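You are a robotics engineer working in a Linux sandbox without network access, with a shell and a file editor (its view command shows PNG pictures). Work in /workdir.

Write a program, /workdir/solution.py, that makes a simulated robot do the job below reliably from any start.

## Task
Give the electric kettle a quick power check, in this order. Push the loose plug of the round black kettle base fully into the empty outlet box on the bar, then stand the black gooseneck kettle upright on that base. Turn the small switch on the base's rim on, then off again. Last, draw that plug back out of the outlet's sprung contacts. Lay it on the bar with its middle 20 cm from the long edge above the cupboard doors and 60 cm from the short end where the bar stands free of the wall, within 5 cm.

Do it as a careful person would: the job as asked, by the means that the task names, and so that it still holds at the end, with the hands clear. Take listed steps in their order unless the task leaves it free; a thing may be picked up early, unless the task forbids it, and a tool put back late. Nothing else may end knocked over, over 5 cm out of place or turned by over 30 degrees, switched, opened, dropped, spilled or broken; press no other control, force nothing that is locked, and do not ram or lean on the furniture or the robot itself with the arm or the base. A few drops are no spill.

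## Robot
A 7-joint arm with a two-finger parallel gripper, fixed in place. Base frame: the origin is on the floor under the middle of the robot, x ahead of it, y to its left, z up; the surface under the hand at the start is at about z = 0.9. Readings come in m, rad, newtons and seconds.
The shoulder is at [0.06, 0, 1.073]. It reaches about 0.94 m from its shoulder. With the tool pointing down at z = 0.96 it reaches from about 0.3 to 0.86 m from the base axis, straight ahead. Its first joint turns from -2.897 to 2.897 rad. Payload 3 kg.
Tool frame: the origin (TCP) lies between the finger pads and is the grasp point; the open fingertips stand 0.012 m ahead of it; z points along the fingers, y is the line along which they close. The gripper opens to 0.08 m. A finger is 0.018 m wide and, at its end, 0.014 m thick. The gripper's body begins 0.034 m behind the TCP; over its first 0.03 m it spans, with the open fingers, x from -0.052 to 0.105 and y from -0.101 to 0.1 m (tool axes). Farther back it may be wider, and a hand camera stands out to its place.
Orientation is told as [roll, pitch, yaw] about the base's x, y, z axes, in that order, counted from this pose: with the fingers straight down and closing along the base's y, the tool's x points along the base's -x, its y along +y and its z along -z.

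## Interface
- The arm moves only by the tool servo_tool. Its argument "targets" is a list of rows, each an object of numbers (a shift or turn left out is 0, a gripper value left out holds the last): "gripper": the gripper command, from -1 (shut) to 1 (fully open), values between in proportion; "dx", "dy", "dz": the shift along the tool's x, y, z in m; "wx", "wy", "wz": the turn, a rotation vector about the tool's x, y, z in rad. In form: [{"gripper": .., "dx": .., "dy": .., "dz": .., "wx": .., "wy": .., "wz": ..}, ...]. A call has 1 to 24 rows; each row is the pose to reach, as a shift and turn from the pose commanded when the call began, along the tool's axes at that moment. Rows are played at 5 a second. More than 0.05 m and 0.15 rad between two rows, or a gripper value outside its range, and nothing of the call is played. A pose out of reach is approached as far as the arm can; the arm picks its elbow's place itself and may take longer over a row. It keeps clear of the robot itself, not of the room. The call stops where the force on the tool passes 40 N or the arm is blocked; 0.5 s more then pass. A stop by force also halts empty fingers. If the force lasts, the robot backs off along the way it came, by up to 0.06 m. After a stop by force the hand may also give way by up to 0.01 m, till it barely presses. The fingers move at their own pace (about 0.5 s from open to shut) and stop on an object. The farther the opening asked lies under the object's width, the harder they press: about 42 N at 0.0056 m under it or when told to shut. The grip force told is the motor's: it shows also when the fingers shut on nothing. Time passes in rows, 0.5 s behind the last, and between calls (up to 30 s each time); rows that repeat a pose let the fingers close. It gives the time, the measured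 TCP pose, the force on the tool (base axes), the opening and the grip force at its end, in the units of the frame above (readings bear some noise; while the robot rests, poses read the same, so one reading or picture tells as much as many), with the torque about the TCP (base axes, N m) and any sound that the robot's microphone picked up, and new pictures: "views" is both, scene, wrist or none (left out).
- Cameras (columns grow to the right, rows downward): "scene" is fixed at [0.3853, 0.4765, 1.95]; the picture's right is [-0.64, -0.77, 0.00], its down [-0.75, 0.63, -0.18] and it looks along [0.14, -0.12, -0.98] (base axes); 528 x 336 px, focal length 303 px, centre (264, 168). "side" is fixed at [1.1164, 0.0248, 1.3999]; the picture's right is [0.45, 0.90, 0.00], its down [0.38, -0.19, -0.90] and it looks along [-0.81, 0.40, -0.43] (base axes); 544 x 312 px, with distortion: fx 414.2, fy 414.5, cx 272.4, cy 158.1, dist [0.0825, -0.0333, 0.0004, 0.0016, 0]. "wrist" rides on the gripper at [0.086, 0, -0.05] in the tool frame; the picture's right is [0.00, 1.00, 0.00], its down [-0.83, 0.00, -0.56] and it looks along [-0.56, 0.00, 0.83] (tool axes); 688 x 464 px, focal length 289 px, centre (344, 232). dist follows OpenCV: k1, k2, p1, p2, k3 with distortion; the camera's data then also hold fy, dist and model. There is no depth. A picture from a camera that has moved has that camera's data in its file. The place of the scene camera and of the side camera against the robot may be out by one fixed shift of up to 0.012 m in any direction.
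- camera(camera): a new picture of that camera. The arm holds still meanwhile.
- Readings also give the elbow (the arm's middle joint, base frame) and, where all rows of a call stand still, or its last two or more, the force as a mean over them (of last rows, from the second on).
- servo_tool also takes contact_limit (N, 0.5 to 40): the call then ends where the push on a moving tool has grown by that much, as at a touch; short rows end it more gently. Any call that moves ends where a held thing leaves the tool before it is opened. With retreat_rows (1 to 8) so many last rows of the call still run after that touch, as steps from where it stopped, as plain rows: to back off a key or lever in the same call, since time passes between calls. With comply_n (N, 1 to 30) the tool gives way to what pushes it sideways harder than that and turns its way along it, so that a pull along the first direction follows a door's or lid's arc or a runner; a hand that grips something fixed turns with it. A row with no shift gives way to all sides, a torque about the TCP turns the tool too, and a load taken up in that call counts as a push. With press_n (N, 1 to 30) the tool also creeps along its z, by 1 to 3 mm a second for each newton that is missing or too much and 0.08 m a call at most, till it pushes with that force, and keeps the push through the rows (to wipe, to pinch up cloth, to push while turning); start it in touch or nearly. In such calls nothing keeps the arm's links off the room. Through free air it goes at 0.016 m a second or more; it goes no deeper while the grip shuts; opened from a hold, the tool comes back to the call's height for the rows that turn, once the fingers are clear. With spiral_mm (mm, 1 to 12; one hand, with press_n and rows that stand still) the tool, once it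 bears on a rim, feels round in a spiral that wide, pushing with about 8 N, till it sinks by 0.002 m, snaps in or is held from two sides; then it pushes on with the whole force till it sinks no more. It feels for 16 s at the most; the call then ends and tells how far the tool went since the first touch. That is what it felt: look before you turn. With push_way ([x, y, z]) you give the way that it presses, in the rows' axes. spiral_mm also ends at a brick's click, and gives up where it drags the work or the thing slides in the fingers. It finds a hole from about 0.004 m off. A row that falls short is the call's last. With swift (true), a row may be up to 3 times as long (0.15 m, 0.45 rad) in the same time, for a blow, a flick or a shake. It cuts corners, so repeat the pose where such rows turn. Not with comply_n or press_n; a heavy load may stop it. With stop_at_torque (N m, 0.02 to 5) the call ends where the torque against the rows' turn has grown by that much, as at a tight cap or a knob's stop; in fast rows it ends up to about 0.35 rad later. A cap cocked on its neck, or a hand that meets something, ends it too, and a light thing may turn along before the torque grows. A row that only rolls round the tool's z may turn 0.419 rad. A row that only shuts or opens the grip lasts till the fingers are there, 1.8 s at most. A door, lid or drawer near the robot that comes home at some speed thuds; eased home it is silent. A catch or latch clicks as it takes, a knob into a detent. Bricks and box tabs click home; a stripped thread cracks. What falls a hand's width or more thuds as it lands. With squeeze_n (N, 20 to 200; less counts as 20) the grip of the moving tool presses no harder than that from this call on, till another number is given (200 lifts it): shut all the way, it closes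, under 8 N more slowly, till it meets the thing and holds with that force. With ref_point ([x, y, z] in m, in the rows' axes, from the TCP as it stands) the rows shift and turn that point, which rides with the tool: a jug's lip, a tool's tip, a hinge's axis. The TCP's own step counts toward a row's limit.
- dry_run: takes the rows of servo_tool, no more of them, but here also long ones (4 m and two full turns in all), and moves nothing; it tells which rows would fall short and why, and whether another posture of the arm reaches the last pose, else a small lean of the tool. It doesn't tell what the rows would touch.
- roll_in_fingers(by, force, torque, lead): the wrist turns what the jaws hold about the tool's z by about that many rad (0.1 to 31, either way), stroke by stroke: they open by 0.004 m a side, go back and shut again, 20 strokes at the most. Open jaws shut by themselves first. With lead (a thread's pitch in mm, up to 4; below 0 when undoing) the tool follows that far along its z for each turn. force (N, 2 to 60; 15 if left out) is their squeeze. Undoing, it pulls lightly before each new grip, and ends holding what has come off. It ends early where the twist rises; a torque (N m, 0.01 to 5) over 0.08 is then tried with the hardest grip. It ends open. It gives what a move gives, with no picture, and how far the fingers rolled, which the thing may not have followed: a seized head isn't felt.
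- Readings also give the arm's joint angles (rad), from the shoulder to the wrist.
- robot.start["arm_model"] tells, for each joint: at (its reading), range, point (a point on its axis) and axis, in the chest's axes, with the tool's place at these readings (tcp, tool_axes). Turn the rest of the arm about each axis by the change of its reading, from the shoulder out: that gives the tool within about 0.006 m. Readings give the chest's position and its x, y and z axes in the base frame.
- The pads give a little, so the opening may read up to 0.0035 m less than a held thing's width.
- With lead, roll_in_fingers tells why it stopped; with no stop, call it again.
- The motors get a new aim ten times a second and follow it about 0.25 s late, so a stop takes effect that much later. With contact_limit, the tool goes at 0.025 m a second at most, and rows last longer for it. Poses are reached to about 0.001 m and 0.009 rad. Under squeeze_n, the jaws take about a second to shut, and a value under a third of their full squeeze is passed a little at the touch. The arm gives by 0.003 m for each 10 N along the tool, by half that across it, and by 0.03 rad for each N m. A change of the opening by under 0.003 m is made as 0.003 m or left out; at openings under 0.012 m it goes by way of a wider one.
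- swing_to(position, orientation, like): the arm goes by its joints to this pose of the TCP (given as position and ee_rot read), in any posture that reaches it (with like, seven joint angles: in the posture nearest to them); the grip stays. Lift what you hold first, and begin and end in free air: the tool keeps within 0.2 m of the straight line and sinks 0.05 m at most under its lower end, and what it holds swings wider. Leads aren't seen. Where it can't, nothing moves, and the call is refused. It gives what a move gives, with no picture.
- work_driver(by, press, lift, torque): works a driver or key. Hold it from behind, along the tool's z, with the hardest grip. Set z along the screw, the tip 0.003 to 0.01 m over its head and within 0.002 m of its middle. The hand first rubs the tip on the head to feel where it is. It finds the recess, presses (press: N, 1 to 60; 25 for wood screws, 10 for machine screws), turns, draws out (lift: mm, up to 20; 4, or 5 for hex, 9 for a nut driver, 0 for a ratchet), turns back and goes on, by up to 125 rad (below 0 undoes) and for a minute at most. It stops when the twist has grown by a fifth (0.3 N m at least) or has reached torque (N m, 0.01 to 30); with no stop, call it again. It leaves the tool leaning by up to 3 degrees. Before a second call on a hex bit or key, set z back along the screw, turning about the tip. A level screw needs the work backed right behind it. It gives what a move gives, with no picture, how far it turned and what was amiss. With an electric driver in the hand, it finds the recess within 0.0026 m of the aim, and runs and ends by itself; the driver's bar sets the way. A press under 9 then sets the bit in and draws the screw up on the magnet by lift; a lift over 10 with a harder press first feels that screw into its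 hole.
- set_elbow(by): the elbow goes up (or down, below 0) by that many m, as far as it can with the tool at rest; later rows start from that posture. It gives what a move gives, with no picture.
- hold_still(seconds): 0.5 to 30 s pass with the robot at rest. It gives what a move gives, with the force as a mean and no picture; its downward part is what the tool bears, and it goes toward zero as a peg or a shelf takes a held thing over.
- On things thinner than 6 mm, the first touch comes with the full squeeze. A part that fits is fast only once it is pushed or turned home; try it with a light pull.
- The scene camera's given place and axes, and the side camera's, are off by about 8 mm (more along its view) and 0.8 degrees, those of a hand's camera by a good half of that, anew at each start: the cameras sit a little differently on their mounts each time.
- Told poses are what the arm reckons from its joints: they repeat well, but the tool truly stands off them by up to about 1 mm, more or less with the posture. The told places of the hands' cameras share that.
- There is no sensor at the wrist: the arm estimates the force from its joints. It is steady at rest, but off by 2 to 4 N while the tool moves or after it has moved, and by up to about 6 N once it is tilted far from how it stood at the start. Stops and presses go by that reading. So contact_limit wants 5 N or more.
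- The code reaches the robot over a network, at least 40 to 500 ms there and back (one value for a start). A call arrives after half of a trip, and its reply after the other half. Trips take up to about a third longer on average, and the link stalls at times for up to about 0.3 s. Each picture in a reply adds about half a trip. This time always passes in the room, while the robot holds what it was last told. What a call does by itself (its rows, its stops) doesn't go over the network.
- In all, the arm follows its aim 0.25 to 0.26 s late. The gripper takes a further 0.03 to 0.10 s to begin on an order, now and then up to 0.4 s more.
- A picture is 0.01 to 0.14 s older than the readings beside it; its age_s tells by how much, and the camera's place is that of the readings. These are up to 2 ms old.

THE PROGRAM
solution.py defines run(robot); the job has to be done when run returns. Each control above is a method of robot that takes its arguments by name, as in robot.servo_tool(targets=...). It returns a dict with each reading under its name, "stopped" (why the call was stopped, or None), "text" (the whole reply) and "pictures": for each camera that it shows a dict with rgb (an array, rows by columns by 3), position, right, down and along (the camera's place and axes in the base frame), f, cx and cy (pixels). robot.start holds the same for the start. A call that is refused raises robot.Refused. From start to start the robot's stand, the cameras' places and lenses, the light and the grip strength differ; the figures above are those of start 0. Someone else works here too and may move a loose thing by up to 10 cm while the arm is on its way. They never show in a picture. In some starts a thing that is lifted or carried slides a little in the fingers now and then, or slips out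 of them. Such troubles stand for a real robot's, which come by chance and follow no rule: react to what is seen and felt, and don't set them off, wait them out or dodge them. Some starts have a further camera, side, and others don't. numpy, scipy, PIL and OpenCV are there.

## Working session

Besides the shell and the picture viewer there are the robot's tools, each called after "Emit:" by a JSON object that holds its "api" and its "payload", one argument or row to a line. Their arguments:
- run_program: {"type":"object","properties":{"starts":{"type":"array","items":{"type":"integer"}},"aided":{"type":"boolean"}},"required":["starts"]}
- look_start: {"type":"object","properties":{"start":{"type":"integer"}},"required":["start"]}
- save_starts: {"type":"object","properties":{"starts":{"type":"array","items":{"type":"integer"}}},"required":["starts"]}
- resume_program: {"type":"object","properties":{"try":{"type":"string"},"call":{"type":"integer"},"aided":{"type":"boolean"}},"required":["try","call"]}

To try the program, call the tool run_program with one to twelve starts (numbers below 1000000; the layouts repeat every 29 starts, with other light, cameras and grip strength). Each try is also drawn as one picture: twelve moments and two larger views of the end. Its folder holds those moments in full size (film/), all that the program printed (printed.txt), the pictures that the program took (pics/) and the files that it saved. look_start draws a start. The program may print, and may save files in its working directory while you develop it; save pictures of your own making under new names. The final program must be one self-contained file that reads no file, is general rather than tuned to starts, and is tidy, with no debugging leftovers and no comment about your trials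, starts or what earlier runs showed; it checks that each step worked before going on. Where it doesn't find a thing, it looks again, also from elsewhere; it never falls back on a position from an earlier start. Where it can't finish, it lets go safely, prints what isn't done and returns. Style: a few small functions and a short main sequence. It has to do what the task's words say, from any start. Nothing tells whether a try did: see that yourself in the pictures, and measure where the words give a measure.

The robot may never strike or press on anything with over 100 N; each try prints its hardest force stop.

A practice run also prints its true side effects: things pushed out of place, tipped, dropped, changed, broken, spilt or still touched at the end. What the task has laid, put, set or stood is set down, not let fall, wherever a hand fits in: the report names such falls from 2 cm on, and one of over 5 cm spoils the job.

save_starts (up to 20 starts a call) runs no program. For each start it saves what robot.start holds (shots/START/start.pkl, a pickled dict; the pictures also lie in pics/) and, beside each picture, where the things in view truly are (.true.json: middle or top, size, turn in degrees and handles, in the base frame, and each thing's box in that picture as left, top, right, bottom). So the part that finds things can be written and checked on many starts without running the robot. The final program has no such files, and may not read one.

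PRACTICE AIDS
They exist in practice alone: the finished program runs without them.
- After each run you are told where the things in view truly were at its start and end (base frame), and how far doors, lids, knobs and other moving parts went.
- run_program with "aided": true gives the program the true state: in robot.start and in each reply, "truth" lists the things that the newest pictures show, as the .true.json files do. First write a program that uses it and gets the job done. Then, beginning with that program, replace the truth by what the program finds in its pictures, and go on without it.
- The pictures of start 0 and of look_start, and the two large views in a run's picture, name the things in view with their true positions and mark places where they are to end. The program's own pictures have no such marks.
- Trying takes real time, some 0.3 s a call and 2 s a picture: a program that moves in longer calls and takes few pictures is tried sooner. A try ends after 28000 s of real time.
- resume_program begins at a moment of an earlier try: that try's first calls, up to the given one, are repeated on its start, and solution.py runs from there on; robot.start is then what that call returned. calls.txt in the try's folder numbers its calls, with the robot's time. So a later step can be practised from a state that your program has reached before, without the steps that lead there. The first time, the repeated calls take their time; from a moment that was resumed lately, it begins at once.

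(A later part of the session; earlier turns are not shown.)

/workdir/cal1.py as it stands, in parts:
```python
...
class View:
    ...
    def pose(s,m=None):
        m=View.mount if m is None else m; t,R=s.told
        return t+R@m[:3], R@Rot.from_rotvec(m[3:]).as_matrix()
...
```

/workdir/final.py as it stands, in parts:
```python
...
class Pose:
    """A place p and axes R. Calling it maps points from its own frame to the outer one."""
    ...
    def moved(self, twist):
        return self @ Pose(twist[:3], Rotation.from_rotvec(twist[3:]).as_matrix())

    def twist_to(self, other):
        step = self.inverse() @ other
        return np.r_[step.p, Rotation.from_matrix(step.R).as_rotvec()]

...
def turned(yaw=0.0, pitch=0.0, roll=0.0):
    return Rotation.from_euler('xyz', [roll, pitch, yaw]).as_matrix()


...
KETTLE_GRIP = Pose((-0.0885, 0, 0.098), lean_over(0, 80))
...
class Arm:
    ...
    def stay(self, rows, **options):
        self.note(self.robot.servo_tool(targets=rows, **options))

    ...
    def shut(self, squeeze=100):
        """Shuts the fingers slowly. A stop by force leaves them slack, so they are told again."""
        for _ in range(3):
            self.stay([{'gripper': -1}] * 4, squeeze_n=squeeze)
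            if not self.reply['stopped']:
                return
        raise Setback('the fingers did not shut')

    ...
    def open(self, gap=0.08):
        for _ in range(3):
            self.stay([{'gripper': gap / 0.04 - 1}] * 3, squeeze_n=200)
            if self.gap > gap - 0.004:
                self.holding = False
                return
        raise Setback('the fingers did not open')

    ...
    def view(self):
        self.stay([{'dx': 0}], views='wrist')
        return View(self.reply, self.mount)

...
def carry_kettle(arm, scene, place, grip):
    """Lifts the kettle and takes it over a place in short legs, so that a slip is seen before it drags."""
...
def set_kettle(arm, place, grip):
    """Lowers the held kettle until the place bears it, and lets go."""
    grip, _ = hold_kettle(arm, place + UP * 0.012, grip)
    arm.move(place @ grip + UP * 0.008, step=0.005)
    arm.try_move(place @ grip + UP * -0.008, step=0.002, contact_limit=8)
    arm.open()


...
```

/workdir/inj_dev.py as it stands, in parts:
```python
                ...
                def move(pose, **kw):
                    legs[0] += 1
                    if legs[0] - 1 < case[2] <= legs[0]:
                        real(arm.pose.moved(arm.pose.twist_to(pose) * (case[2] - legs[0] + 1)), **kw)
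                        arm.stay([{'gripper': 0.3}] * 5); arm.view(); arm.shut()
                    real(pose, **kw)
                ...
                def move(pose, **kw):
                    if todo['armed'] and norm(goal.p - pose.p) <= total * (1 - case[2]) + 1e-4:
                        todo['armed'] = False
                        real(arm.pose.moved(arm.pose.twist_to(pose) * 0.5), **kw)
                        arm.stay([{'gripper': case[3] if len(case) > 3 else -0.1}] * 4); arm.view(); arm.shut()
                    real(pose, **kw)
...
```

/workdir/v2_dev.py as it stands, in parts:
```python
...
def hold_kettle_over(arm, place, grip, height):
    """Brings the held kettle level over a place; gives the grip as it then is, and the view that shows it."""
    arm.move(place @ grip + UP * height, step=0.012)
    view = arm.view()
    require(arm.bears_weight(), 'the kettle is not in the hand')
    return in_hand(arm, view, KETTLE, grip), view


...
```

```bash
cd /workdir && cat inj_dev.py && cat shim_dev.py && cat mk_dev.py
```

```text
CASES = @CASES@
def _case(robot):
    p = np.array(robot.start['position'])
    return min(CASES, key=lambda c: norm(p - c[0]))[1]
_run2 = run
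def run(robot):
    case = _case(robot); print('CASE', case)
    todo = {'armed': True}
    kind = case[0]
    if kind == 'kettle':
        def move_kettle(arm, scene):
            old = scene.kettle
            scene.kettle, views = locate(arm, scene, KETTLE, scene.kettle)
            old2 = scene.kettle
            arm.swing(scene.kettle @ Pose((-0.22, 0, 0.25), lean_over(0, 65)), wrist=(2.0, 0.9, 0.55))
            grasp(arm, KETTLE, scene.kettle, KETTLE_GRIP, views, placed(BASE.shape, scene.base))
            grip, _ = hold_kettle_over(arm, scene, old2, KETTLE_GRIP, 0.02)
            set_kettle(arm, scene, Pose(old2.p + [*case[1:3], 0], turned(np.radians(case[3])) @ old2.R), grip)
            scene.kettle = old
        STEPS.insert(1, ('test: move kettle', move_kettle))
    if kind == 'plug':
        def move_plug(arm, scene):
            old = scene.plug
            take_plug(arm, scene)
            arm.move(Pose(arm.pose.p + [*case[1:3], 0], turned(np.radians(case[3])) @ arm.pose.R), step=0.01)
            arm.try_move(arm.pose + UP * -0.04, step=0.003, contact_limit=7)
            arm.open(0.06)
            scene.plug = old
        STEPS.insert(1, ('test: move plug', move_plug))
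    if kind == 'slip':
        # case: which carry (1 in, 2 out), share of the way (0..2)
        count = [0]
        _carry = carry_plug
        def carry(arm, scene, target):
            count[0] += 1
            if count[0] == case[1]:
                real, legs = arm.move, [0]
                def move(pose, **kw):
                    legs[0] += 1
                    if legs[0] - 1 < case[2] <= legs[0]:
                        real(arm.pose.moved(arm.pose.twist_to(pose) * (case[2] - legs[0] + 1)), **kw)
                        arm.stay([{'gripper': 0.3}] * 5); arm.view(); arm.shut()
                    real(pose, **kw)
                arm.move = move
                try: return _carry(arm, scene, target)
                finally: del arm.move
            return _carry(arm, scene, target)
        globals()['carry_plug'] = carry
    if kind == 'kslip':
        count = [0]
        _hold = hold_kettle_over
        def hold(arm, scene, place, grip, height):
            count[0] += 1
            if count[0] == case[1]:
                goal = place @ grip + UP * height
                total = norm(goal.p - arm.pose.p); real = arm.move
                def move(pose, **kw):
                    if todo['armed'] and norm(goal.p - pose.p) <= total * (1 - case[2]) + 1e-4:
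                        todo['armed'] = False
                        real(arm.pose.moved(arm.pose.twist_to(pose) * 0.5), **kw)
                        arm.stay([{'gripper': case[3] if len(case) > 3 else -0.1}] * 4); arm.view(); arm.shut()
                    real(pose, **kw)
                arm.move = move
                try: return _hold(arm, scene, place, grip, height)
                finally: del arm.move
            return _hold(arm, scene, place, grip, height)
        globals()['hold_kettle_over'] = hold
    if kind == 'slide':
        _grasp = grasp
        def grasp2(arm, thing, pose, grip, views, hidden=()):
            if thing.name == case[1] and todo['armed']:
                todo['armed'] = False
                grip = grip + UP * case[2]
            _grasp(arm, thing, pose, grip, views, hidden)
        globals()['grasp'] = grasp2
    _run2(robot)


import pickle, sys
_run = run
PL, KE, SW, BA = 'kettle base plug', 'gooseneck kettle', 'kettle switch', "kettle's base"
class Spy:
    def __init__(s, robot):
        s.r, s.start, s.Refused, s.log, s.f = robot, robot.start, robot.Refused, [], open('log.txt', 'w')
    def __getattr__(s, name):
        def call(**kw):
            fr, st = sys._getframe(1), []
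            while fr and fr.f_code.co_name != 'succeeds':
                st.append('%s:%d' % (fr.f_code.co_name, fr.f_lineno)); fr = fr.f_back
            r = getattr(s.r, name)(**kw)
            tag = '/'.join(st[::-1][:3])
            extra = [l[:110] for l in r['text'].split('\n') if l.split(':')[0] not in ('time','position','ee_rot','force','ft_torque','finger_gap','grip_force','joint angles','elbow','chest position','chest axes') and not l.startswith('joints allow') and 'mean' not in l]
            T = {t['name']: (t.get('centre', t.get('top')), t.get('yaw'), t.get('tilt'), t.get('now')) for t in r.get('truth', []) if t['name'] in (PL, KE, SW, BA)} if r.get('pictures') else ''
            print(len(s.log), r['time'], tag, r['position'], r['ee_rot'], 'F', r['force'], r['finger_gap'], extra, 'q', np.round(r['joint angles'], 2).tolist(), T, file=s.f, flush=True)
            s.log.append((tag, {k: v for k, v in r.items() if k != 'pictures'}, {k: v for k, v in r.get('pictures', {}).items() if k == 'wrist'}))
            return r
        return call
def run(robot):
    spy = Spy(robot)
    _ih = in_hand
    def ih(arm, view, thing, grip, *a, **k):
        g = _ih(arm, view, thing, grip, *a, **k); n = PLUG_GRIP if thing is PLUG else KETTLE_GRIP
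        if g is None:
            print('   in_hand', thing.name, None, file=spy.f); return g
        t = n.twist_to(g); print('   in_hand', thing.name, (t[:3] * 1e3).round(1), np.degrees(t[3:]).round(1), round(match([view], thing.core, arm.pose @ g.inverse()), 2), file=spy.f)
        return g
    globals()['in_hand'] = ih
    try: _run(spy)
    finally: pickle.dump(spy.log, open('log.pkl', 'wb'))
import sys, pickle, ast
cases=ast.literal_eval(sys.argv[1])
C=[([float(x) for x in pickle.load(open(f'shots/{k}/start.pkl','rb'))['position']],v) for k,v in cases.items()]
open('solution.py','w').write(open('final.py').read()+open('shim_dev.py').read()+open('inj_dev.py').read().replace('@CASES@',repr(C)))
for c in C: print(c)
```

```bash
cd /workdir && cat final.py | sed -n 330,824p
```

```text
                                     for view, (points, normals, found, clear) in zip(views, marks)])
            return np.r_[np.arctan(errors * 3 / reach) * reach / 3, x]

        x = least_squares(misfit, x, method='lm', max_nfev=40).x
    return pose.moved(x * slack)


CELL = 0.005
GRID = np.stack(np.meshgrid(np.arange(-0.1, 1.1, CELL), np.arange(-1.1, 1.2, CELL), [0], indexing='ij'), -1)[:, :, 0]


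def plan(views, z):
    """A map of the log brightness on the level z, masked where no view shows it."""
    layers = []
    for view in views:
        pixels = view.project(GRID + UP * z)
        layers.append(np.ma.array(np.log(sample(view.grey, pixels) + 1), mask=sample(view.clear, pixels) < 0.99))
    return np.ma.median(np.ma.stack(layers), axis=0)


def blur(image, kernel):
    weight = cv2.filter2D(1.0 - np.ma.getmaskarray(image), -1, kernel / kernel.sum())
    return np.ma.array(cv2.filter2D(image.filled(0), -1, kernel / kernel.sum()), mask=weight < 0.6) / weight


def dark_spots(views, thing, near, within):
    """The places on the bar with the clearest patches of the thing's size that are darker than all sides round them."""
    light = plan(views, BAR + thing.waist)
    size = int(thing.radius / CELL) + 6
    x, y = np.ogrid[-size:size + 1, -size:size + 1]
    beyond = np.hypot(x, y) * CELL - thing.radius
    sides = [blur(light, (beyond > 0.01) & (beyond < 0.025) & side) for side in (x > 0, x < 0, y > 0, y < 0)]
    score = (np.ma.stack(sides).min(0) - blur(light, beyond < 0)).filled(0)
    score *= norm(GRID[..., :2] - near[:2], axis=2) < within
    for _ in range(5):
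        spot = GRID.reshape(-1, 3)[score.argmax()]
        if score.max() > 0.15:
            yield spot + UP * BAR
        score *= norm(GRID - spot, axis=2) > 1.5 * thing.radius


def likely_turns(views, shape, pose):
    turns = [Pose(pose.p, turned(yaw) @ pose.R) for yaw in np.radians(np.arange(0, 360, 5))]
    scores = np.array([evidence(views, shape, turn, within=3) for turn in turns])
    peaks = np.flatnonzero(scores == maximum_filter1d(scores, 7, mode='wrap'))
    return [turns[peak] for peak in peaks[np.argsort(-scores[peaks])][:4]]


def find(views, thing, near, within):
    """The pose of a thing that rests on the bar, or None."""
    poses = []
    for spot, rest in itertools.product(dark_spots(views, thing, near, within), thing.rests):
        pose = fit(views, thing.core, Pose(spot) @ rest, [0.02, 0.02, 0, 0, 0, 0], reaches=(20, 10, 5))
        if match(views, thing.core, pose, within=4) > 0.6:
            poses += [fit(views, thing.shape, turn, thing.slack) for turn in likely_turns(views, thing.shape, pose)]
    poses = [pose for pose in poses if match(views, thing.shape, pose) > 0.78]
    return max(poses, key=lambda pose: evidence(views, thing.shape, pose), default=None)


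def find_long_edge(light, on_bar):
    """The bar's edge between the robot and a point on the bar; x points into the bar."""
    slope = np.stack([cv2.Sobel(light, -1, *order, ksize=5) for order in ((0, 1), (1, 0))], -1)
    steep = norm(np.nan_to_num(slope), axis=2) > 10
    places, slopes = GRID[steep], slope[steep] / norm(slope[steep], axis=1)[:, None]
    lines = []
    for yaw in heading(on_bar) + np.radians(np.arange(-80, 80, 0.25)):
        depth = places @ way(yaw)
        along = (slopes @ way(yaw)[:2] > 0.95) & (depth > 0.05) & (depth < on_bar @ way(yaw) - 0.05)
        votes = np.convolve(np.bincount((depth[along] / CELL).astype(int), minlength=3), [1, 2, 1], 'same')
        lines.append((votes.max(), yaw, (votes.argmax() + 0.5) * CELL))
    votes, yaw, depth = max(lines)
    require(votes > 100, 'the long edge of the bar was not found')
    return Pose(way(yaw) * depth + UP * BAR, turned(yaw))


def find_goal(views, on_bar):
    """The plug's last place, measured from the corner where the light bar top ends over the dark floor."""
    light = plan(views, BAR).filled(np.nan)
    edge = find_long_edge(light, on_bar)
    along = np.arange(-1.2, 1.2, CELL)
    strip = sample(light, (edge(box([0.02], along, [0])) - GRID[0, 0])[:, 1::-1] / CELL)
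    strip[strip == 0] = np.nan
    total = np.cumsum(np.nan_to_num(strip - np.nanpercentile(strip, 75) + 0.9))
    dark_before, dark_after = total[0] - total.min(), total.max() - total[-1]
    require(max(dark_before, dark_after) > 5, 'the free end of the bar was not found')
    end, inward = (total.argmin(), 1) if dark_before > dark_after else (total.argmax(), -1)
    return edge([FROM_LONG_EDGE, along[end] + inward * FROM_SHORT_END, 0])


# Moving

class Arm:
    """The robot, its last readings and what it has heard since `heard` was cleared."""

    def __init__(self, robot):
        self.robot, self.mount, self.heard = robot, np.zeros(6), ''
        self.holding, self.tare = False, 0.0
        self.note(robot.start)
        self.lens = self.pose.inverse() @ camera_pose(robot.start['pictures']['wrist'])

    def note(self, reply):
        self.reply, self.pose, self.gap = reply, tool_pose(reply), reply['finger_gap']
        self.heard += ''.join(line for line in reply['text'].splitlines() if line.startswith('heard'))
        return not reply['stopped'] and 'out of reach' not in reply['text']

    def stay(self, rows, **options):
        self.note(self.robot.servo_tool(targets=rows, **options))

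    def try_move(self, target, step=0.04, turn=0.13, **options):
        """Goes straight toward the target and tells whether nothing stopped it."""
        for _ in range(4):
            twist = self.pose.twist_to(target)
            count = int(max(norm(twist[:3]) / step, norm(twist[3:]) / turn)) + 1
            rows = [dict(zip(('dx', 'dy', 'dz', 'wx', 'wy', 'wz'), (twist * min(i / count, 1)).tolist()))
                    for i in range(1, count + 2)]
            free = self.note(self.robot.servo_tool(targets=rows[:24], **options))
            if not free or len(rows) <= 24:
                return free
        return False

    def move(self, target, **options):
        free = self.try_move(target, **options)
        require(free, self.reply['stopped'] or 'a pose is out of reach')

    def swing(self, target, elbow=0.0, wrist=None):
        """Goes by the joints to a posture with the elbow up, rolled to the right by `elbow`."""
        azimuth, angles = heading(target.p), Rotation.from_matrix(target.R @ lean()).as_euler('xyz')
        wrist = wrist or (0.0, 1.4, (azimuth - angles[2] + 3.9) % (2 * np.pi) - 3.9)
        reply = self.robot.swing_to(position=target.p.tolist(), orientation=angles.tolist(),
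                                    like=[float(angle) for angle in (azimuth - elbow, 0.2, elbow, 1.8, *wrist)])
        require(self.note(reply) and reply['elbow'][2] > CLEAR_HEIGHT, 'the arm did not reach a safe posture')

    def shut(self, squeeze=100):
        """Shuts the fingers slowly. A stop by force leaves them slack, so they are told again."""
        for _ in range(3):
            self.stay([{'gripper': -1}] * 4, squeeze_n=squeeze)
            if not self.reply['stopped']:
                return
        raise Setback('the fingers did not shut')

    def take_hold(self, **options):
        self.shut(**options)
        self.holding, self.tare = True, self.reply['force'][2]

    def open(self, gap=0.08):
        for _ in range(3):
            self.stay([{'gripper': gap / 0.04 - 1}] * 3, squeeze_n=200)
            if self.gap > gap - 0.004:
                self.holding = False
                return
        raise Setback('the fingers did not open')

    def bears_weight(self):
        return self.tare - self.reply['force'][2] > 6

    def view(self):
        self.stay([{'dx': 0}], views='wrist')
        return View(self.reply, self.mount)

    def look_at(self, point, axes, height):
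        """A view centred on the point, with the tool at that height, or as nearly so as the arm reaches."""
        camera = Pose(UP * height, axes) @ self.lens
        centre = camera.p + camera.R[:, 2] * (point[2] - camera.p[2]) / camera.R[2, 2]
        self.try_move(Pose(UP * height + point - centre, axes))
        require(not self.reply['stopped'], self.reply['stopped'])
        return self.view()

    def withdraw(self):
        """Backs out along the fingers, rises clear of everything and stands the open hand upright."""
        if self.pose.p[2] < BAR + 0.15:
            self.move(self.pose.backed(0.06))
        azimuth, radius, height = heading(self.pose.p), norm(self.pose.p[:2]), max(self.pose.p[2], CLEAR_HEIGHT)
        steeper = Rotation.from_rotvec(np.cross(UP, self.pose.R[:, 2]) * 0.3).as_matrix()
        self.move(Pose(way(azimuth) * min(radius, 0.7) + UP * height, steeper @ self.pose.R))
        self.open()
        self.swing(Pose(way(azimuth) * np.clip(radius, 0.45, 0.6) + UP * height, lean(azimuth)))

    def let_go(self):
        """Sets down whatever the hand still holds, and gets clear."""
        if self.holding:
            self.try_move(self.pose + UP * -0.045, step=0.004, contact_limit=8)
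        if self.holding or self.gap < 0.044:
            self.open(0.06 if 0.02 < self.gap < 0.044 else 0.08)
        self.withdraw()


# Handling

def locate(arm, scene, thing, last):
    """Finds a thing anew at its last place; failing that, all round the base, from higher up and other sides."""
    tilt = np.clip((norm(last.p[:2]) - 0.68) * 100, -10, 25)
    for height, turns, near, within in ((1.16, (-0.4, 0.4), last.p, 0.05), (1.26, (0.7, 0, -0.7), scene.base.p, 0.4)):
        views = [arm.look_at(last.p, lean(heading(last.p) + turn, tilt), height) for turn in turns]
        pose = find(views, thing, near, within)
        if pose:
            return pose, views
    raise Setback(f'the {thing.name} was not found')


def grasp(arm, thing, pose, grip, views, hidden=()):
    """Aims anew from close by, brings the fingers round the thing, checks that it is still there and shuts them."""
    arm.move((pose @ grip).backed(0.08), step=0.025, contact_limit=20)
    view = arm.view()
    pose = fit([*views, view], thing.shape, pose, thing.slack, hidden, reaches=(6, 4, 3))
    require(match([view], thing.core, pose, hidden, within=3) > 0.6, f'the {thing.name} has moved')
    arm.move(pose @ grip, step=0.005, contact_limit=12)
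    require(match([arm.view()], thing.core, pose, hidden, within=6) > 0.5, f'the {thing.name} has moved')
    arm.take_hold()


def in_hand(arm, view, thing, grip, details=(), least=0.75):
    """The tool's pose in the frame of the held thing; None if that has slid too far from the given grip to be found."""
    expected = arm.pose @ grip.inverse()
    poses = [fit([view], thing.core, arm.pose @ slide @ grip.inverse(), thing.play) for slide in SLIDES]
    scores = np.array([match([view], thing.core, pose) - 8 * norm(pose.p - expected.p) for pose in poses])
    pose = poses[np.argmax(scores > scores.max() - 0.05)]
    if match([view], thing.core, pose) < least:
        return None
    return fit([view], [*thing.core, *details], pose, thing.play, reaches=(6, 4, 3)).inverse() @ arm.pose


def require_plug(arm):
    arm.holding = arm.holding and arm.gap > 0.01
    require(abs(arm.gap - PLUG_WIDTH) < 0.005, 'the plug is not in the fingers')


def toward_base(scene):
    """The way along the outlet's face that leads toward the base."""
    across = scene.outlet.R[:, 1]
    return across * np.sign((scene.base.p - scene.outlet.p) @ across)


def draw_clear(arm, scene):
    """Draws the plug away from the outlet box, where the hand only fits with its broad side toward the box."""
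    out = scene.outlet.R[:, 0]
    pinch = Pose(scene.plug.p + UP * 0.005, lean(heading(-out), 25))
    spot = scene.outlet.p + out * TURNING_ROOM - toward_base(scene) * BOX_WIDTH
    arm.move(pinch.backed(0.15))
    arm.try_move(pinch, step=0.01, contact_limit=10)
    arm.take_hold(squeeze=20)
    arm.move(Pose([*spot[:2], pinch.p[2] + 0.012], pinch.R), contact_limit=15)
    scene.plug = Pose(arm.pose.p)


def take_plug(arm, scene):
    """Picks the plug up from the bar. The elbow is rolled so that the forearm stays high at the outlet."""
    scene.plug, views = locate(arm, scene, PLUG, scene.plug)
    ahead, aside, _ = scene.outlet.inverse()(scene.plug.p)
    if np.hypot(ahead, max(abs(aside) - BOX_WIDTH / 2, 0)) < HAND_RADIUS:
        draw_clear(arm, scene)
        raise Setback('the plug lay too close to the outlet box')
    roll, pitch, yaw = Rotation.from_matrix(scene.plug.R).as_euler('xyz')
    grip = Pose(scene.plug.p, turned(yaw, pitch, np.clip(roll, -0.25, 0.25))) @ PLUG_GRIP
    arm.open(0.064)
    arm.swing(Pose([*grip.backed(0.1).p[:2], CLEAR_HEIGHT - 0.03], lean(yaw, 10)), elbow=0.45)
    grasp(arm, PLUG, scene.plug, scene.plug.inverse() @ grip, views)
    require_plug(arm)
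    arm.move(arm.pose + UP * 0.025, step=0.01)


def carry_plug(arm, scene, target):
    """Carries the plug low over the bar; it is turned half way with the hand upright and clear of the outlet box."""
    start, end = ((heading(pose.R[:, 1]) % (2 * np.pi) - np.pi / 2) for pose in (arm.pose, target))
    ahead, aside, _ = scene.outlet.inverse()((arm.pose.p + target.p) / 2)
    middle = Pose(scene.outlet([max(ahead, TURNING_ROOM), aside, 0.014]), lean((start + end) / 2))
    for pose in (middle, target):
        arm.move(pose, step=0.02, turn=0.07, contact_limit=20)
        scene.plug = Pose(arm.pose.p - UP * 0.03)
        require_plug(arm)


def lay_plug(arm, scene, spot):
    """Sets the held plug down on its pins, with its cord along the outlet's face toward the base."""
    over = Pose([*spot[:2], BAR + 0.058], lean(heading(toward_base(scene)), 32))
    carry_plug(arm, scene, over)
    require(not arm.try_move(over + UP * -0.035, step=0.003, contact_limit=7), 'the plug did not touch the bar')
    arm.open(0.06)


def insert(arm, scene):
    """Lines the plug up with the holes and pushes it home, if it is held well enough; tells whether it snapped in."""
    view = arm.view()
    scene.outlet = find_outlet([*scene.views, view], 5)
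    out, grip = scene.outlet.R[:, 0], in_hand(arm, view, PLUG, PLUG_GRIP)
    if not grip or norm(grip.p - PLUG_GRIP.p) > 0.007:
        return False
    arm.move(scene.outlet @ SEAT @ grip + out * (PIN_LENGTH + 0.007), step=0.01)
    home = scene.outlet @ SEAT @ (in_hand(arm, arm.view(), PLUG, grip, PINS) or grip)
    arm.move(home + out * (PIN_LENGTH + 0.004), step=0.01)
    require_plug(arm)
    arm.heard = ''
    if arm.try_move(home + out * (PIN_LENGTH - 0.005), step=0.002, contact_limit=8):
        arm.try_move(home + out * -0.012, step=0.003, contact_limit=33)
    else:
        arm.stay([{'dx': 0}] * 3, press_n=30, spiral_mm=4, push_way=(-out @ arm.pose.R).tolist())
    if 'snap' not in arm.heard:
        arm.move(arm.pose + out * (0.045 - (arm.pose.p - home.p) @ out), step=0.004)
    return 'snap' in arm.heard


def pull_plug(arm, scene):
    """Draws the plug straight out, gripping it from above so that the forearm clears the kettle."""
    grip, out = scene.outlet @ PULL_GRIP, scene.outlet.R[:, 0]
    arm.swing(grip + out * 0.07 + UP * 0.25)
    arm.open(0.06)
    arm.move(grip.backed(0.1))
    arm.move(grip.backed(0.025))
    arm.move(grip, step=0.004, contact_limit=12)
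    arm.shut()
    require_plug(arm)
    arm.heard, scene.plug = '', scene.outlet @ SEAT + out * 0.04
    arm.try_move(arm.pose + out * 0.035, step=0.003)
    arm.holding = scene.unplugged = 'pop' in arm.heard
    require(scene.unplugged, 'the plug did not come out')
    require_plug(arm)


def hold_kettle(arm, pose, grip):
    """Brings the held kettle to a pose in the air; gives the grip as it then is, and the view that shows it."""
    arm.move(pose @ grip, step=0.012)
    view = arm.view()
    grip = in_hand(arm, view, KETTLE, KETTLE_GRIP, least=0.45)
    require(grip and arm.bears_weight(), 'the kettle has slipped in the fingers')
    return grip, view


def carry_kettle(arm, scene, place, grip):
    """Lifts the kettle and takes it over a place in short legs, so that a slip is seen before it drags."""
    origin, path = scene.kettle, scene.kettle.twist_to(place)
    for share in np.linspace(0, 1, int(norm(path[:3]) / 0.03) + 2):
        scene.kettle = origin.moved(path * share)
        grip, view = hold_kettle(arm, Pose([*scene.kettle.p[:2], BAR + 0.04], scene.kettle.R), grip)
    return grip, view


def set_kettle(arm, place, grip):
    """Lowers the held kettle until the place bears it, and lets go."""
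    grip, _ = hold_kettle(arm, place + UP * 0.012, grip)
    arm.move(place @ grip + UP * 0.008, step=0.005)
    arm.try_move(place @ grip + UP * -0.008, step=0.002, contact_limit=8)
    arm.open()


def inspect_kettle(arm, scene):
    """Looks from two sides at the kettle on or beside its base. Gives the views, if they show it there."""
    place, away = scene.kettle.p * [1, 1, 0] + UP * BAR, turned(heading(scene.kettle.p - scene.base.p))
    views = [arm.look_at(place, lean(heading(place) + turn, 10), CLEAR_HEIGHT - 0.02) for turn in (0.3, -0.8)]
    base = placed(BASE.shape, scene.base)
    guesses = [Pose(place, away) @ perch @ Pose(R=away.T @ scene.kettle.R) for perch in PERCHES]
    kettle = max((fit(views, KETTLE.shape, guess, PERCHED, base, reaches=(20, 12, 8, 4, 3)) for guess in guesses),
                 key=lambda pose: evidence(views, KETTLE.shape, pose, base))
    if match(views, KETTLE.shape, kettle, base, within=3) < 0.6:
        return None
    scene.kettle, scene.base = kettle, fit(views, BASE.shape, scene.base, BASE.slack, placed(KETTLE.shape, kettle))
    return views


def require_kettle_on_base(arm, scene):
    require(inspect_kettle(arm, scene) and norm((scene.kettle.p - scene.base.p)[:2]) < 0.007
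            and scene.kettle.R[2, 2] > np.cos(0.05), 'the kettle does not stand upright on the middle of its base')


def press_switch(arm, scene):
    """Presses the switch's paddle down with the shut fingertips."""
    touch = scene.base @ SWITCH_TOUCH
    arm.shut()
    arm.move(touch + UP * 0.008, step=0.015)
    arm.heard = ''
    for depth in (0.008, 0.012):
        if 'click' not in arm.heard:
            arm.try_move(touch + UP * -depth, step=0.002, contact_limit=28)
    scene.switched_on = 'click' in arm.heard
    arm.move(touch + UP * 0.015)
    require(scene.switched_on, 'the switch did not click')


def lift_switch(arm, scene):
    """Pinches the switch's paddle and turns it back up about its hinge."""
    grip, hinge = scene.base @ SWITCH_GRIP, scene.base @ SWITCH_HINGE
    arm.open(0.048)
    arm.move(grip.backed(0.025))
    arm.heard = ''
    arm.move(grip, step=0.01)
    arm.shut(squeeze=30)
    for share in (0.5, 1.0, 1.25):
        if 'click' not in arm.heard:
            arm.try_move(hinge @ Pose(R=turned(pitch=-SWITCH_THROW * share)) @ hinge.inverse() @ grip, turn=0.04)
    arm.open(0.048)
    require('click' in arm.heard, 'the switch did not click back')


# The steps of the job

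def survey(arm, scene):
    """Finds the outlet, the base, the kettle, the plug and the plug's last place."""
    arm.move(Pose([*arm.pose.p[:2], SURVEY_HEIGHT], arm.pose.R))
    shift, overview = next(scene.sweeps), []
    for azimuth, radius, yaw, tilt in SURVEY:
        arm.move(Pose(way(azimuth + shift) * radius + UP * SURVEY_HEIGHT, lean(yaw + shift, tilt)))
        overview.append(arm.view())
    scene.views += overview
    outlet = find_outlet(scene.views, 3)
    scene.views += [arm.look_at(outlet.p, lean(heading(-outlet.R[:, 0]) + turn, tilt), height)
                    for turn, tilt, height in ((0.7, 18, 1.1), (-0.5, 22, 1.06))]
    scene.outlet = find_outlet(scene.views, 5)
    scene.base, scene.kettle = (find(overview, thing, np.zeros(3), 1.05) for thing in (BASE, KETTLE))
    require(scene.base and scene.kettle, 'the kettle or its base was not found')
    scene.plug = find(overview, PLUG, scene.base.p, CORD_LENGTH)
    require(scene.plug, 'the plug was not found')
    scene.goal = find_goal(overview, scene.base.p)


def plug_in(arm, scene):
    take_plug(arm, scene)
    free_spot = scene.plug.p
    carry_plug(arm, scene, scene.outlet @ SEAT @ PLUG_GRIP + scene.outlet.R[:, 0] * 0.05)
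    if not (insert(arm, scene) or insert(arm, scene)):
        lay_plug(arm, scene, free_spot)
        raise Setback('the plug slid in the fingers or did not go in')
    arm.open(0.06)
    arm.move(arm.pose.backed(0.03))
    view, seat = arm.view(), scene.outlet @ SEAT
    plug = fit([view], PLUG.core, seat, [0.002, 0.002, 0.002, 0, 0, 0], reaches=(6, 4, 3))
    require(match([view], PLUG.core, plug) > 0.5 and norm(plug.p - seat.p) < 0.005, 'the plug is not in the outlet')


def stand_kettle(arm, scene):
    views = norm(scene.kettle.p - scene.base.p) < 0.22 and inspect_kettle(arm, scene)
    if not views:
        scene.base, _ = locate(arm, scene, BASE, scene.base)
        scene.kettle, views = locate(arm, scene, KETTLE, scene.kettle)
    origin, place = scene.kettle, Pose(scene.base.p + UP * PLATE_HEIGHT, turned(heading(scene.base.p) + HANDLE_ASIDE))
    arm.swing(origin @ Pose((-0.22, 0, 0.25), lean_over(0, 65)), wrist=(2.0, 0.9, 0.55))
    grasp(arm, KETTLE, origin, KETTLE_GRIP, views, placed(BASE.shape, scene.base))
    grip, view = carry_kettle(arm, scene, place, KETTLE_GRIP)
    if match([view], BASE.shape, scene.base, placed(KETTLE.shape, arm.pose @ grip.inverse()), within=3) < 0.6:
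        set_kettle(arm, origin, carry_kettle(arm, scene, origin, grip)[0])
        raise Setback('the base has moved')
    set_kettle(arm, place, grip)
    arm.withdraw()
    require_kettle_on_base(arm, scene)


def work_switch(arm, scene):
    require_kettle_on_base(arm, scene)
    near = (scene.base @ SWITCH_TOUCH).backed(0.09)
    arm.swing(Pose([*near.p[:2], CLEAR_HEIGHT], lean(heading(near.R[:, 2]), 10)), elbow=-0.3)
    arm.move(near)
    if not scene.switched_on:
        press_switch(arm, scene)
    lift_switch(arm, scene)


def put_plug_away(arm, scene):
    (take_plug if scene.unplugged else pull_plug)(arm, scene)
    lay_plug(arm, scene, scene.goal)
    arm.withdraw()
    scene.plug, _ = locate(arm, scene, PLUG, scene.plug)
    require(norm((scene.plug.p - scene.goal)[:2]) < 0.035, 'the plug lies too far from its place')


STEPS = [('finding the things', survey),
         ('plugging in', plug_in),
         ('standing the kettle on its base', stand_kettle),
         ('turning the switch on and off', work_switch),
         ('unplugging and laying the plug down', put_plug_away)]


def succeeds(action, arm, *arguments):
    try:
        action(arm, *arguments)
    except (Setback, arm.robot.Refused) as reason:
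        print('Setback:', reason)
        return False
    return True


def carry_out(step, arm, scene):
    """Tries a step until its checks hold. After each try the hand lets go and gets clear."""
    for _ in range(ATTEMPTS):
        done = succeeds(step, arm, scene)
        clear = succeeds(Arm.let_go, arm) or succeeds(Arm.let_go, arm)
        if done or not clear:
            return done and clear
    return False


def run(robot):
    arm = Arm(robot)
    scene = SimpleNamespace(sweeps=itertools.cycle((0.0, 0.25, -0.25)), views=[], switched_on=False, unplugged=False)
    for index, (_, step) in enumerate(STEPS):
        if not carry_out(step, arm, scene):
            print('Not done:', '; '.join(name for name, _ in STEPS[index:]))
            return
    print('The power check is done.')
```

```bash
cd /workdir && python3 - <<'EOF'
s=open('inj_dev.py').read()
a=s.index("            grip, _ = hold_kettle_over(arm, scene, old2")
b=s.index("            scene.kettle = old\n")
s=s[:a]+"""            dest = Pose(old2.p + [*case[1:3], 0], turned(np.radians(case[3])) @ old2.R)
            set_kettle(arm, dest, carry_kettle(arm, scene, dest, KETTLE_GRIP)[0])
"""+s[b:]
a=s.index("    if kind == 'kslip':")
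b=s.index("    if kind == 'slide':")
s=s[:a]+"""    if kind == 'kslip':
        count = [0]
        _hold = hold_kettle
        def hold(arm, pose, grip):
            count[0] += 1
            if count[0] == case[1]:
                arm.move(arm.pose.moved(arm.pose.twist_to(pose @ grip) * 0.5), step=0.012)
                arm.stay([{'gripper': case[2]}] * 4); arm.view(); arm.shut()
            return _hold(arm, pose, grip)
        globals()['hold_kettle'] = hold
"""+s[b:]
open('inj_dev.py','w').write(s)
EOF
python3 mk_dev.py "{30:('none',), 31:('kslip',2,-0.8), 32:('kslip',4,-0.8), 35:('kslip',3,-0.8), 33:('kslip',2,-0.1), 34:('slide','kettle',0.012)}"; ls runs | tail -5
```

```text
([0.3207, 0.2865, 1.2184], ('none',))
([0.3554, 0.3665, 1.2376], ('kslip', 2, -0.8))
([0.4773, 0.0775, 1.2215], ('kslip', 4, -0.8))
([0.4301, 0.07, 1.2458], ('kslip', 3, -0.8))
([0.4097, 0.2604, 1.2775], ('kslip', 2, -0.1))
([0.2003, 0.4624, 1.3025], ('slide', 'kettle', 0.012))
035_start33
035_start34
035_start35
035_start36
035_start37
```

Emit:
{"api": "run_program", "payload": {
  "starts": [30,31,32,35,33,34],
  "aided": true
}}

```text
start 30: the program ran to its end; ended at 337 s after 140 calls; force stops 0; side effects: none; picture: runs/036_start30/film.png
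truly, at the start (base frame, m): kettle base plug middle [0.6, 0.33, 0.921], turned 180.0 degrees; socket middle [0.726, 0.39, 0.962], turned -90.0 degrees; gooseneck kettle middle [0.42, 0.757, 0.975], turned 90.0 degrees; kettle's base top [0.435, 0.475, 0.918], turned 90.0 degrees; kettle switch middle [0.327, 0.475, 0.925], turned to -0.0 degrees (shut 0.0, open 14.0); kettle base middle [0.417, 0.475, 0.912], turned 90.0 degrees; dosing cup middle [0.35, 0.02, 0.925], turned 90.0 degrees; grinder switch middle [0.388, -0.11, 1.102], turned to 0.0 degrees (shut 0.0, open 60.0); kettle base cord middle [0.585, 0.434, 0.928]; hopper lid middle [0.485, -0.11, 1.256], turned 90.0 degrees
truly, at the end (base frame, m): kettle base plug middle [0.493, 0.304, 0.919], turned 163.0 degrees; socket middle [0.726, 0.39, 0.962], turned -90.0 degrees; gooseneck kettle middle [0.439, 0.48, 0.993], turned 82.0 degrees; kettle's base top [0.438, 0.474, 0.918], turned 89.0 degrees; kettle switch middle [0.33, 0.475, 0.925], turned to -0.0 degrees (shut 0.0, open 14.0); kettle lid middle [0.438, 0.473, 1.077], turned 82.0 degrees; kettle base cord middle [0.547, 0.392, 0.917]; hopper lid middle [0.485, -0.11, 1.256], turned 90.0 degrees; kettle base middle [0.421, 0.474, 0.912], turned 89.0 degrees; dosing cup middle [0.35, 0.02, 0.925], turned 90.0 degrees; grinder switch middle [0.388, -0.11, 1.102], turned to 0.0 degrees (shut 0.0, open 60.0); burr grinder middle [0.463, -0.11, 1.074], turned 90.0 degrees; burr grinder plug middle [0.712, 0.07, 0.962], turned -90.0 degrees; burr grinder cord middle [0.633, 0.012, 0.906]; steel grounds cup middle [0.42, -0.11, 0.957], turned 90.0 degrees
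truly, parts that move: kettle switch turns from 0 (shut) to 14 (open) degrees: -0 at the start, -0 to 14 on the way, -0 at the end; grinder switch turns from 0 (shut) to 60 (open) degrees: 0 at the start, 0 to 0 on the way, 0 at the end; dial turns from 0 (shut) to 355 (open) degrees: 0 at the start, 0 to 0 on the way, 0 at the end; cup cupboard door turns from 0 (shut) to 108 (open) degrees: 0 at the start, 0 to 0 on the way, 0 at the end
CASE ('none',)
The power check is done.

start 31: the program ran to its end; ended at 390 s after 166 calls; force stops 0; side effects: none; picture: runs/036_start31/film.png
truly, at the start (base frame, m): kettle base plug middle [0.6, 0.28, 0.921], turned 180.0 degrees; socket middle [0.726, 0.34, 0.962], turned -90.0 degrees; gooseneck kettle middle [0.42, 0.707, 0.975], turned 90.0 degrees; kettle's base top [0.435, 0.425, 0.918], turned 90.0 degrees; kettle switch middle [0.327, 0.425, 0.925], turned to -0.0 degrees (shut 0.0, open 14.0); kettle base middle [0.417, 0.425, 0.912], turned 90.0 degrees; kettle base cord middle [0.585, 0.384, 0.928]; kettle lid middle [0.42, 0.7, 1.059], turned 90.0 degrees
truly, at the end (base frame, m): kettle base plug middle [0.496, 0.254, 0.919], turned 163.0 degrees; socket middle [0.726, 0.34, 0.962], turned -90.0 degrees; gooseneck kettle middle [0.44, 0.43, 0.993], turned 79.0 degrees; kettle's base top [0.438, 0.424, 0.918], turned 89.0 degrees; kettle switch middle [0.33, 0.426, 0.925], turned to -0.0 degrees (shut 0.0, open 14.0); kettle lid middle [0.438, 0.423, 1.077], turned 79.0 degrees; kettle base cord middle [0.549, 0.343, 0.917]; kettle base middle [0.421, 0.424, 0.912], turned 89.0 degrees; hopper lid middle [0.485, -0.16, 1.256], turned 90.0 degrees; dosing cup middle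 [0.35, -0.03, 0.925], turned 90.0 degrees; burr grinder plug middle [0.712, 0.02, 0.962], turned -90.0 degrees; burr grinder middle [0.463, -0.16, 1.074], turned 90.0 degrees; burr grinder cord middle [0.633, -0.038, 0.906]
truly, parts that move: kettle switch turns from 0 (shut) to 14 (open) degrees: -0 at the start, -0 to 14 on the way, -0 at the end; grinder switch turns from 0 (shut) to 60 (open) degrees: 0 at the start, 0 to 0 on the way, 0 at the end; dial turns from 0 (shut) to 355 (open) degrees: 0 at the start, 0 to 0 on the way, 0 at the end; cup cupboard door turns from 0 (shut) to 108 (open) degrees: 0 at the start, 0 to 0 on the way, 0 at the end
CASE ('kslip', 2, -0.8)
Setback: the kettle has slipped in the fingers
The power check is done.

start 32: the program ran to its end; ended at 346 s after 162 calls; force stops 1, the hardest at 40 N; side effects: none; picture: runs/036_start32/film.png
truly, at the start (base frame, m): kettle base plug middle [0.65, 0.28, 0.921], turned 180.0 degrees; socket middle [0.776, 0.34, 0.962], turned -90.0 degrees; gooseneck kettle middle [0.47, 0.707, 0.975], turned 90.0 degrees; kettle's base top [0.485, 0.425, 0.918], turned 90.0 degrees; kettle switch middle [0.377, 0.425, 0.925], turned to -0.0 degrees (shut 0.0, open 14.0); hopper lid middle [0.535, -0.16, 1.256], turned 90.0 degrees; burr grinder middle [0.513, -0.16, 1.074], turned 90.0 degrees; dosing cup middle [0.4, -0.03, 0.925], turned 90.0 degrees; steel grounds cup middle [0.47, -0.16, 0.957], turned 90.0 degrees; burr grinder plug middle [0.762, 0.02, 0.962], turned -90.0 degrees; burr grinder cord middle [0.683, -0.038, 0.906]
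truly, at the end (base frame, m): kettle base plug middle [0.543, 0.251, 0.919], turned 163.0 degrees; socket middle [0.776, 0.34, 0.962], turned -90.0 degrees; gooseneck kettle middle [0.49, 0.429, 0.993], turned 74.0 degrees; kettle's base top [0.488, 0.424, 0.918], turned 89.0 degrees; kettle switch middle [0.38, 0.425, 0.925], turned to -0.0 degrees (shut 0.0, open 14.0); kettle lid middle [0.489, 0.422, 1.077], turned 74.0 degrees; kettle base cord middle [0.596, 0.341, 0.917]; kettle base middle [0.47, 0.424, 0.912], turned 89.0 degrees; hopper lid middle [0.535, -0.16, 1.256], turned 90.0 degrees; dosing cup middle [0.4, -0.03, 0.925], turned 90.0 degrees; burr grinder middle [0.513, -0.16, 1.074], turned 90.0 degrees; burr grinder plug middle [0.762, 0.02, 0.962], turned -90.0 degrees; burr grinder cord middle [0.683, -0.038, 0.906]
truly, parts that move: kettle switch turns from 0 (shut) to 14 (open) degrees: -0 at the start, -0 to 14 on the way, -0 at the end; grinder switch turns from 0 (shut) to 60 (open) degrees: 0 at the start, 0 to 0 on the way, 0 at the end; dial turns from 0 (shut) to 355 (open) degrees: 0 at the start, 0 to 0 on the way, 0 at the end; cup cupboard door turns from 0 (shut) to 108 (open) degrees: 0 at the start, 0 to 0 on the way, 0 at the end
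CASE ('kslip', 4, -0.8)
Setback: the kettle has slipped in the fingers
The power check is done.

start 35: the program ran to its end; ended at 352 s after 166 calls; force stops 0; side effects: none; picture: runs/036_start35/film.png
truly, at the start (base frame, m): kettle base plug middle [0.65, 0.28, 0.921], turned 180.0 degrees; socket middle [0.776, 0.34, 0.962], turned -90.0 degrees; gooseneck kettle middle [0.47, 0.707, 0.975], turned 90.0 degrees; kettle's base top [0.485, 0.425, 0.918], turned 90.0 degrees; kettle switch middle [0.377, 0.425, 0.925], turned to -0.0 degrees (shut 0.0, open 14.0); hopper lid middle [0.535, -0.16, 1.256], turned 90.0 degrees; grinder switch middle [0.438, -0.16, 1.102], turned to 0.0 degrees (shut 0.0, open 60.0); burr grinder middle [0.513, -0.16, 1.074], turned 90.0 degrees; dosing cup middle [0.4, -0.03, 0.925], turned 90.0 degrees; steel grounds cup middle [0.47, -0.16, 0.957], turned 90.0 degrees; burr grinder plug middle [0.762, 0.02, 0.962], turned -90.0 degrees; burr grinder cord middle [0.683, -0.038, 0.906]
truly, at the end (base frame, m): kettle base plug middle [0.543, 0.254, 0.919], turned 163.0 degrees; socket middle [0.776, 0.34, 0.962], turned -90.0 degrees; gooseneck kettle middle [0.49, 0.43, 0.993], turned 77.0 degrees; kettle's base top [0.488, 0.424, 0.918], turned 89.0 degrees; kettle switch middle [0.38, 0.425, 0.925], turned to -0.0 degrees (shut 0.0, open 14.0); kettle lid middle [0.488, 0.424, 1.077], turned 77.0 degrees; kettle base cord middle [0.597, 0.343, 0.916]; kettle base middle [0.47, 0.424, 0.912], turned 89.0 degrees; hopper lid middle [0.535, -0.16, 1.256], turned 90.0 degrees; dosing cup middle [0.4, -0.03, 0.925], turned 90.0 degrees; burr grinder middle [0.513, -0.16, 1.074], turned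 90.0 degrees; burr grinder plug middle [0.762, 0.02, 0.962], turned -90.0 degrees; burr grinder cord middle [0.683, -0.038, 0.906]
truly, parts that move: kettle switch turns from 0 (shut) to 14 (open) degrees: -0 at the start, -0 to 14 on the way, -0 at the end; grinder switch turns from 0 (shut) to 60 (open) degrees: 0 at the start, 0 to 0 on the way, 0 at the end; dial turns from 0 (shut) to 355 (open) degrees: 0 at the start, 0 to 0 on the way, 0 at the end; cup cupboard door turns from 0 (shut) to 108 (open) degrees: 0 at the start, 0 to 0 on the way, 0 at the end
CASE ('kslip', 3, -0.8)
Setback: the kettle has slipped in the fingers
The power check is done.

start 33: the program ran to its end; ended at 426 s after 190 calls; force stops 0; side effects: none; picture: runs/036_start33/film.png
truly, at the start (base frame, m): kettle base plug middle [0.6, 0.33, 0.921], turned 180.0 degrees; socket middle [0.726, 0.39, 0.962], turned -90.0 degrees; gooseneck kettle middle [0.42, 0.757, 0.975], turned 90.0 degrees; kettle's base top [0.435, 0.475, 0.918], turned 90.0 degrees; kettle switch middle [0.327, 0.475, 0.925], turned to -0.0 degrees (shut 0.0, open 14.0); hopper lid middle [0.485, -0.11, 1.256], turned 90.0 degrees; grinder switch middle [0.388, -0.11, 1.102], turned to 0.0 degrees (shut 0.0, open 60.0); kettle base middle [0.417, 0.475, 0.912], turned 90.0 degrees; kettle base cord middle [0.585, 0.434, 0.928]; dosing cup middle [0.35, 0.02, 0.925], turned 90.0 degrees; burr grinder middle [0.463, -0.11, 1.074], turned 90.0 degrees
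truly, at the end (base frame, m): kettle base plug middle [0.498, 0.303, 0.919], turned 164.0 degrees; socket middle [0.726, 0.39, 0.962], turned -90.0 degrees; gooseneck kettle middle [0.441, 0.48, 0.993], turned 81.0 degrees; kettle's base top [0.439, 0.474, 0.918], turned 89.0 degrees; kettle switch middle [0.331, 0.477, 0.925], turned to -0.0 degrees (shut 0.0, open 14.0); kettle lid middle [0.44, 0.473, 1.077], turned 81.0 degrees; kettle base cord middle [0.55, 0.392, 0.916]; hopper lid middle [0.485, -0.11, 1.256], turned 90.0 degrees; kettle base middle [0.421, 0.475, 0.912], turned 89.0 degrees; dosing cup middle [0.35, 0.02, 0.925], turned 90.0 degrees; grinder switch middle [0.388, -0.11, 1.102], turned to 0.0 degrees (shut 0.0, open 60.0); burr grinder plug middle [0.712, 0.07, 0.962], turned -90.0 degrees; burr grinder middle [0.463, -0.11, 1.074], turned 90.0 degrees; burr grinder cord middle [0.633, 0.012, 0.906]; steel grounds cup middle [0.42, -0.11, 0.957], turned 90.0 degrees
truly, parts that move: kettle switch turns from 0 (shut) to 14 (open) degrees: -0 at the start, -0 to 14 on the way, -0 at the end; grinder switch turns from 0 (shut) to 60 (open) degrees: 0 at the start, 0 to 0 on the way, 0 at the end; dial turns from 0 (shut) to 355 (open) degrees: 0 at the start, 0 to 0 on the way, 0 at the end; cup cupboard door turns from 0 (shut) to 108 (open) degrees: 0 at the start, 0 to 0 on the way, 0 at the end
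CASE ('kslip', 2, -0.1)
Setback: the plug slid in the fingers or did not go in
Setback: the kettle has slipped in the fingers
The power check is done.

start 34: the program ran to its end; ended at 303 s after 140 calls; force stops 0; side effects: none; picture: runs/036_start34/film.png
truly, at the start (base frame, m): kettle base plug middle [0.6, 0.28, 0.921], turned 180.0 degrees; socket middle [0.726, 0.34, 0.962], turned -90.0 degrees; gooseneck kettle middle [0.42, 0.707, 0.975], turned 90.0 degrees; kettle's base top [0.435, 0.425, 0.918], turned 90.0 degrees; kettle switch middle [0.327, 0.425, 0.925], turned to -0.0 degrees (shut 0.0, open 14.0); kettle lid middle [0.42, 0.7, 1.059], turned 90.0 degrees
truly, at the end (base frame, m): kettle base plug middle [0.492, 0.254, 0.919], turned 163.0 degrees; socket middle [0.726, 0.34, 0.962], turned -90.0 degrees; gooseneck kettle middle [0.44, 0.429, 0.993], turned 79.0 degrees; kettle's base top [0.439, 0.424, 0.918], turned 89.0 degrees; kettle switch middle [0.331, 0.426, 0.925], turned to -0.0 degrees (shut 0.0, open 14.0); kettle lid middle [0.438, 0.423, 1.077], turned 79.0 degrees; kettle base cord middle [0.546, 0.342, 0.917]; kettle base middle [0.421, 0.424, 0.912], turned 89.0 degrees; hopper lid middle [0.485, -0.16, 1.256], turned 90.0 degrees; dosing cup middle [0.35, -0.03, 0.925], turned 90.0 degrees; burr grinder middle [0.463, -0.16, 1.074], turned 90.0 degrees; burr grinder plug middle [0.712, 0.02, 0.962], turned -90.0 degrees; burr grinder cord middle [0.633, -0.038, 0.906]; steel grounds cup middle [0.42, -0.16, 0.957], turned 90.0 degrees
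truly, parts that move: kettle switch turns from 0 (shut) to 14 (open) degrees: -0 at the start, -0 to 14 on the way, -0 at the end; grinder switch turns from 0 (shut) to 60 (open) degrees: 0 at the start, 0 to 0 on the way, 0 at the end; dial turns from 0 (shut) to 355 (open) degrees: 0 at the start, 0 to 0 on the way, 0 at the end; cup cupboard door turns from 0 (shut) to 108 (open) degrees: 0 at the start, 0 to 0 on the way, 0 at the end
CASE ('slide', 'kettle', 0.012)
The power check is done.
```

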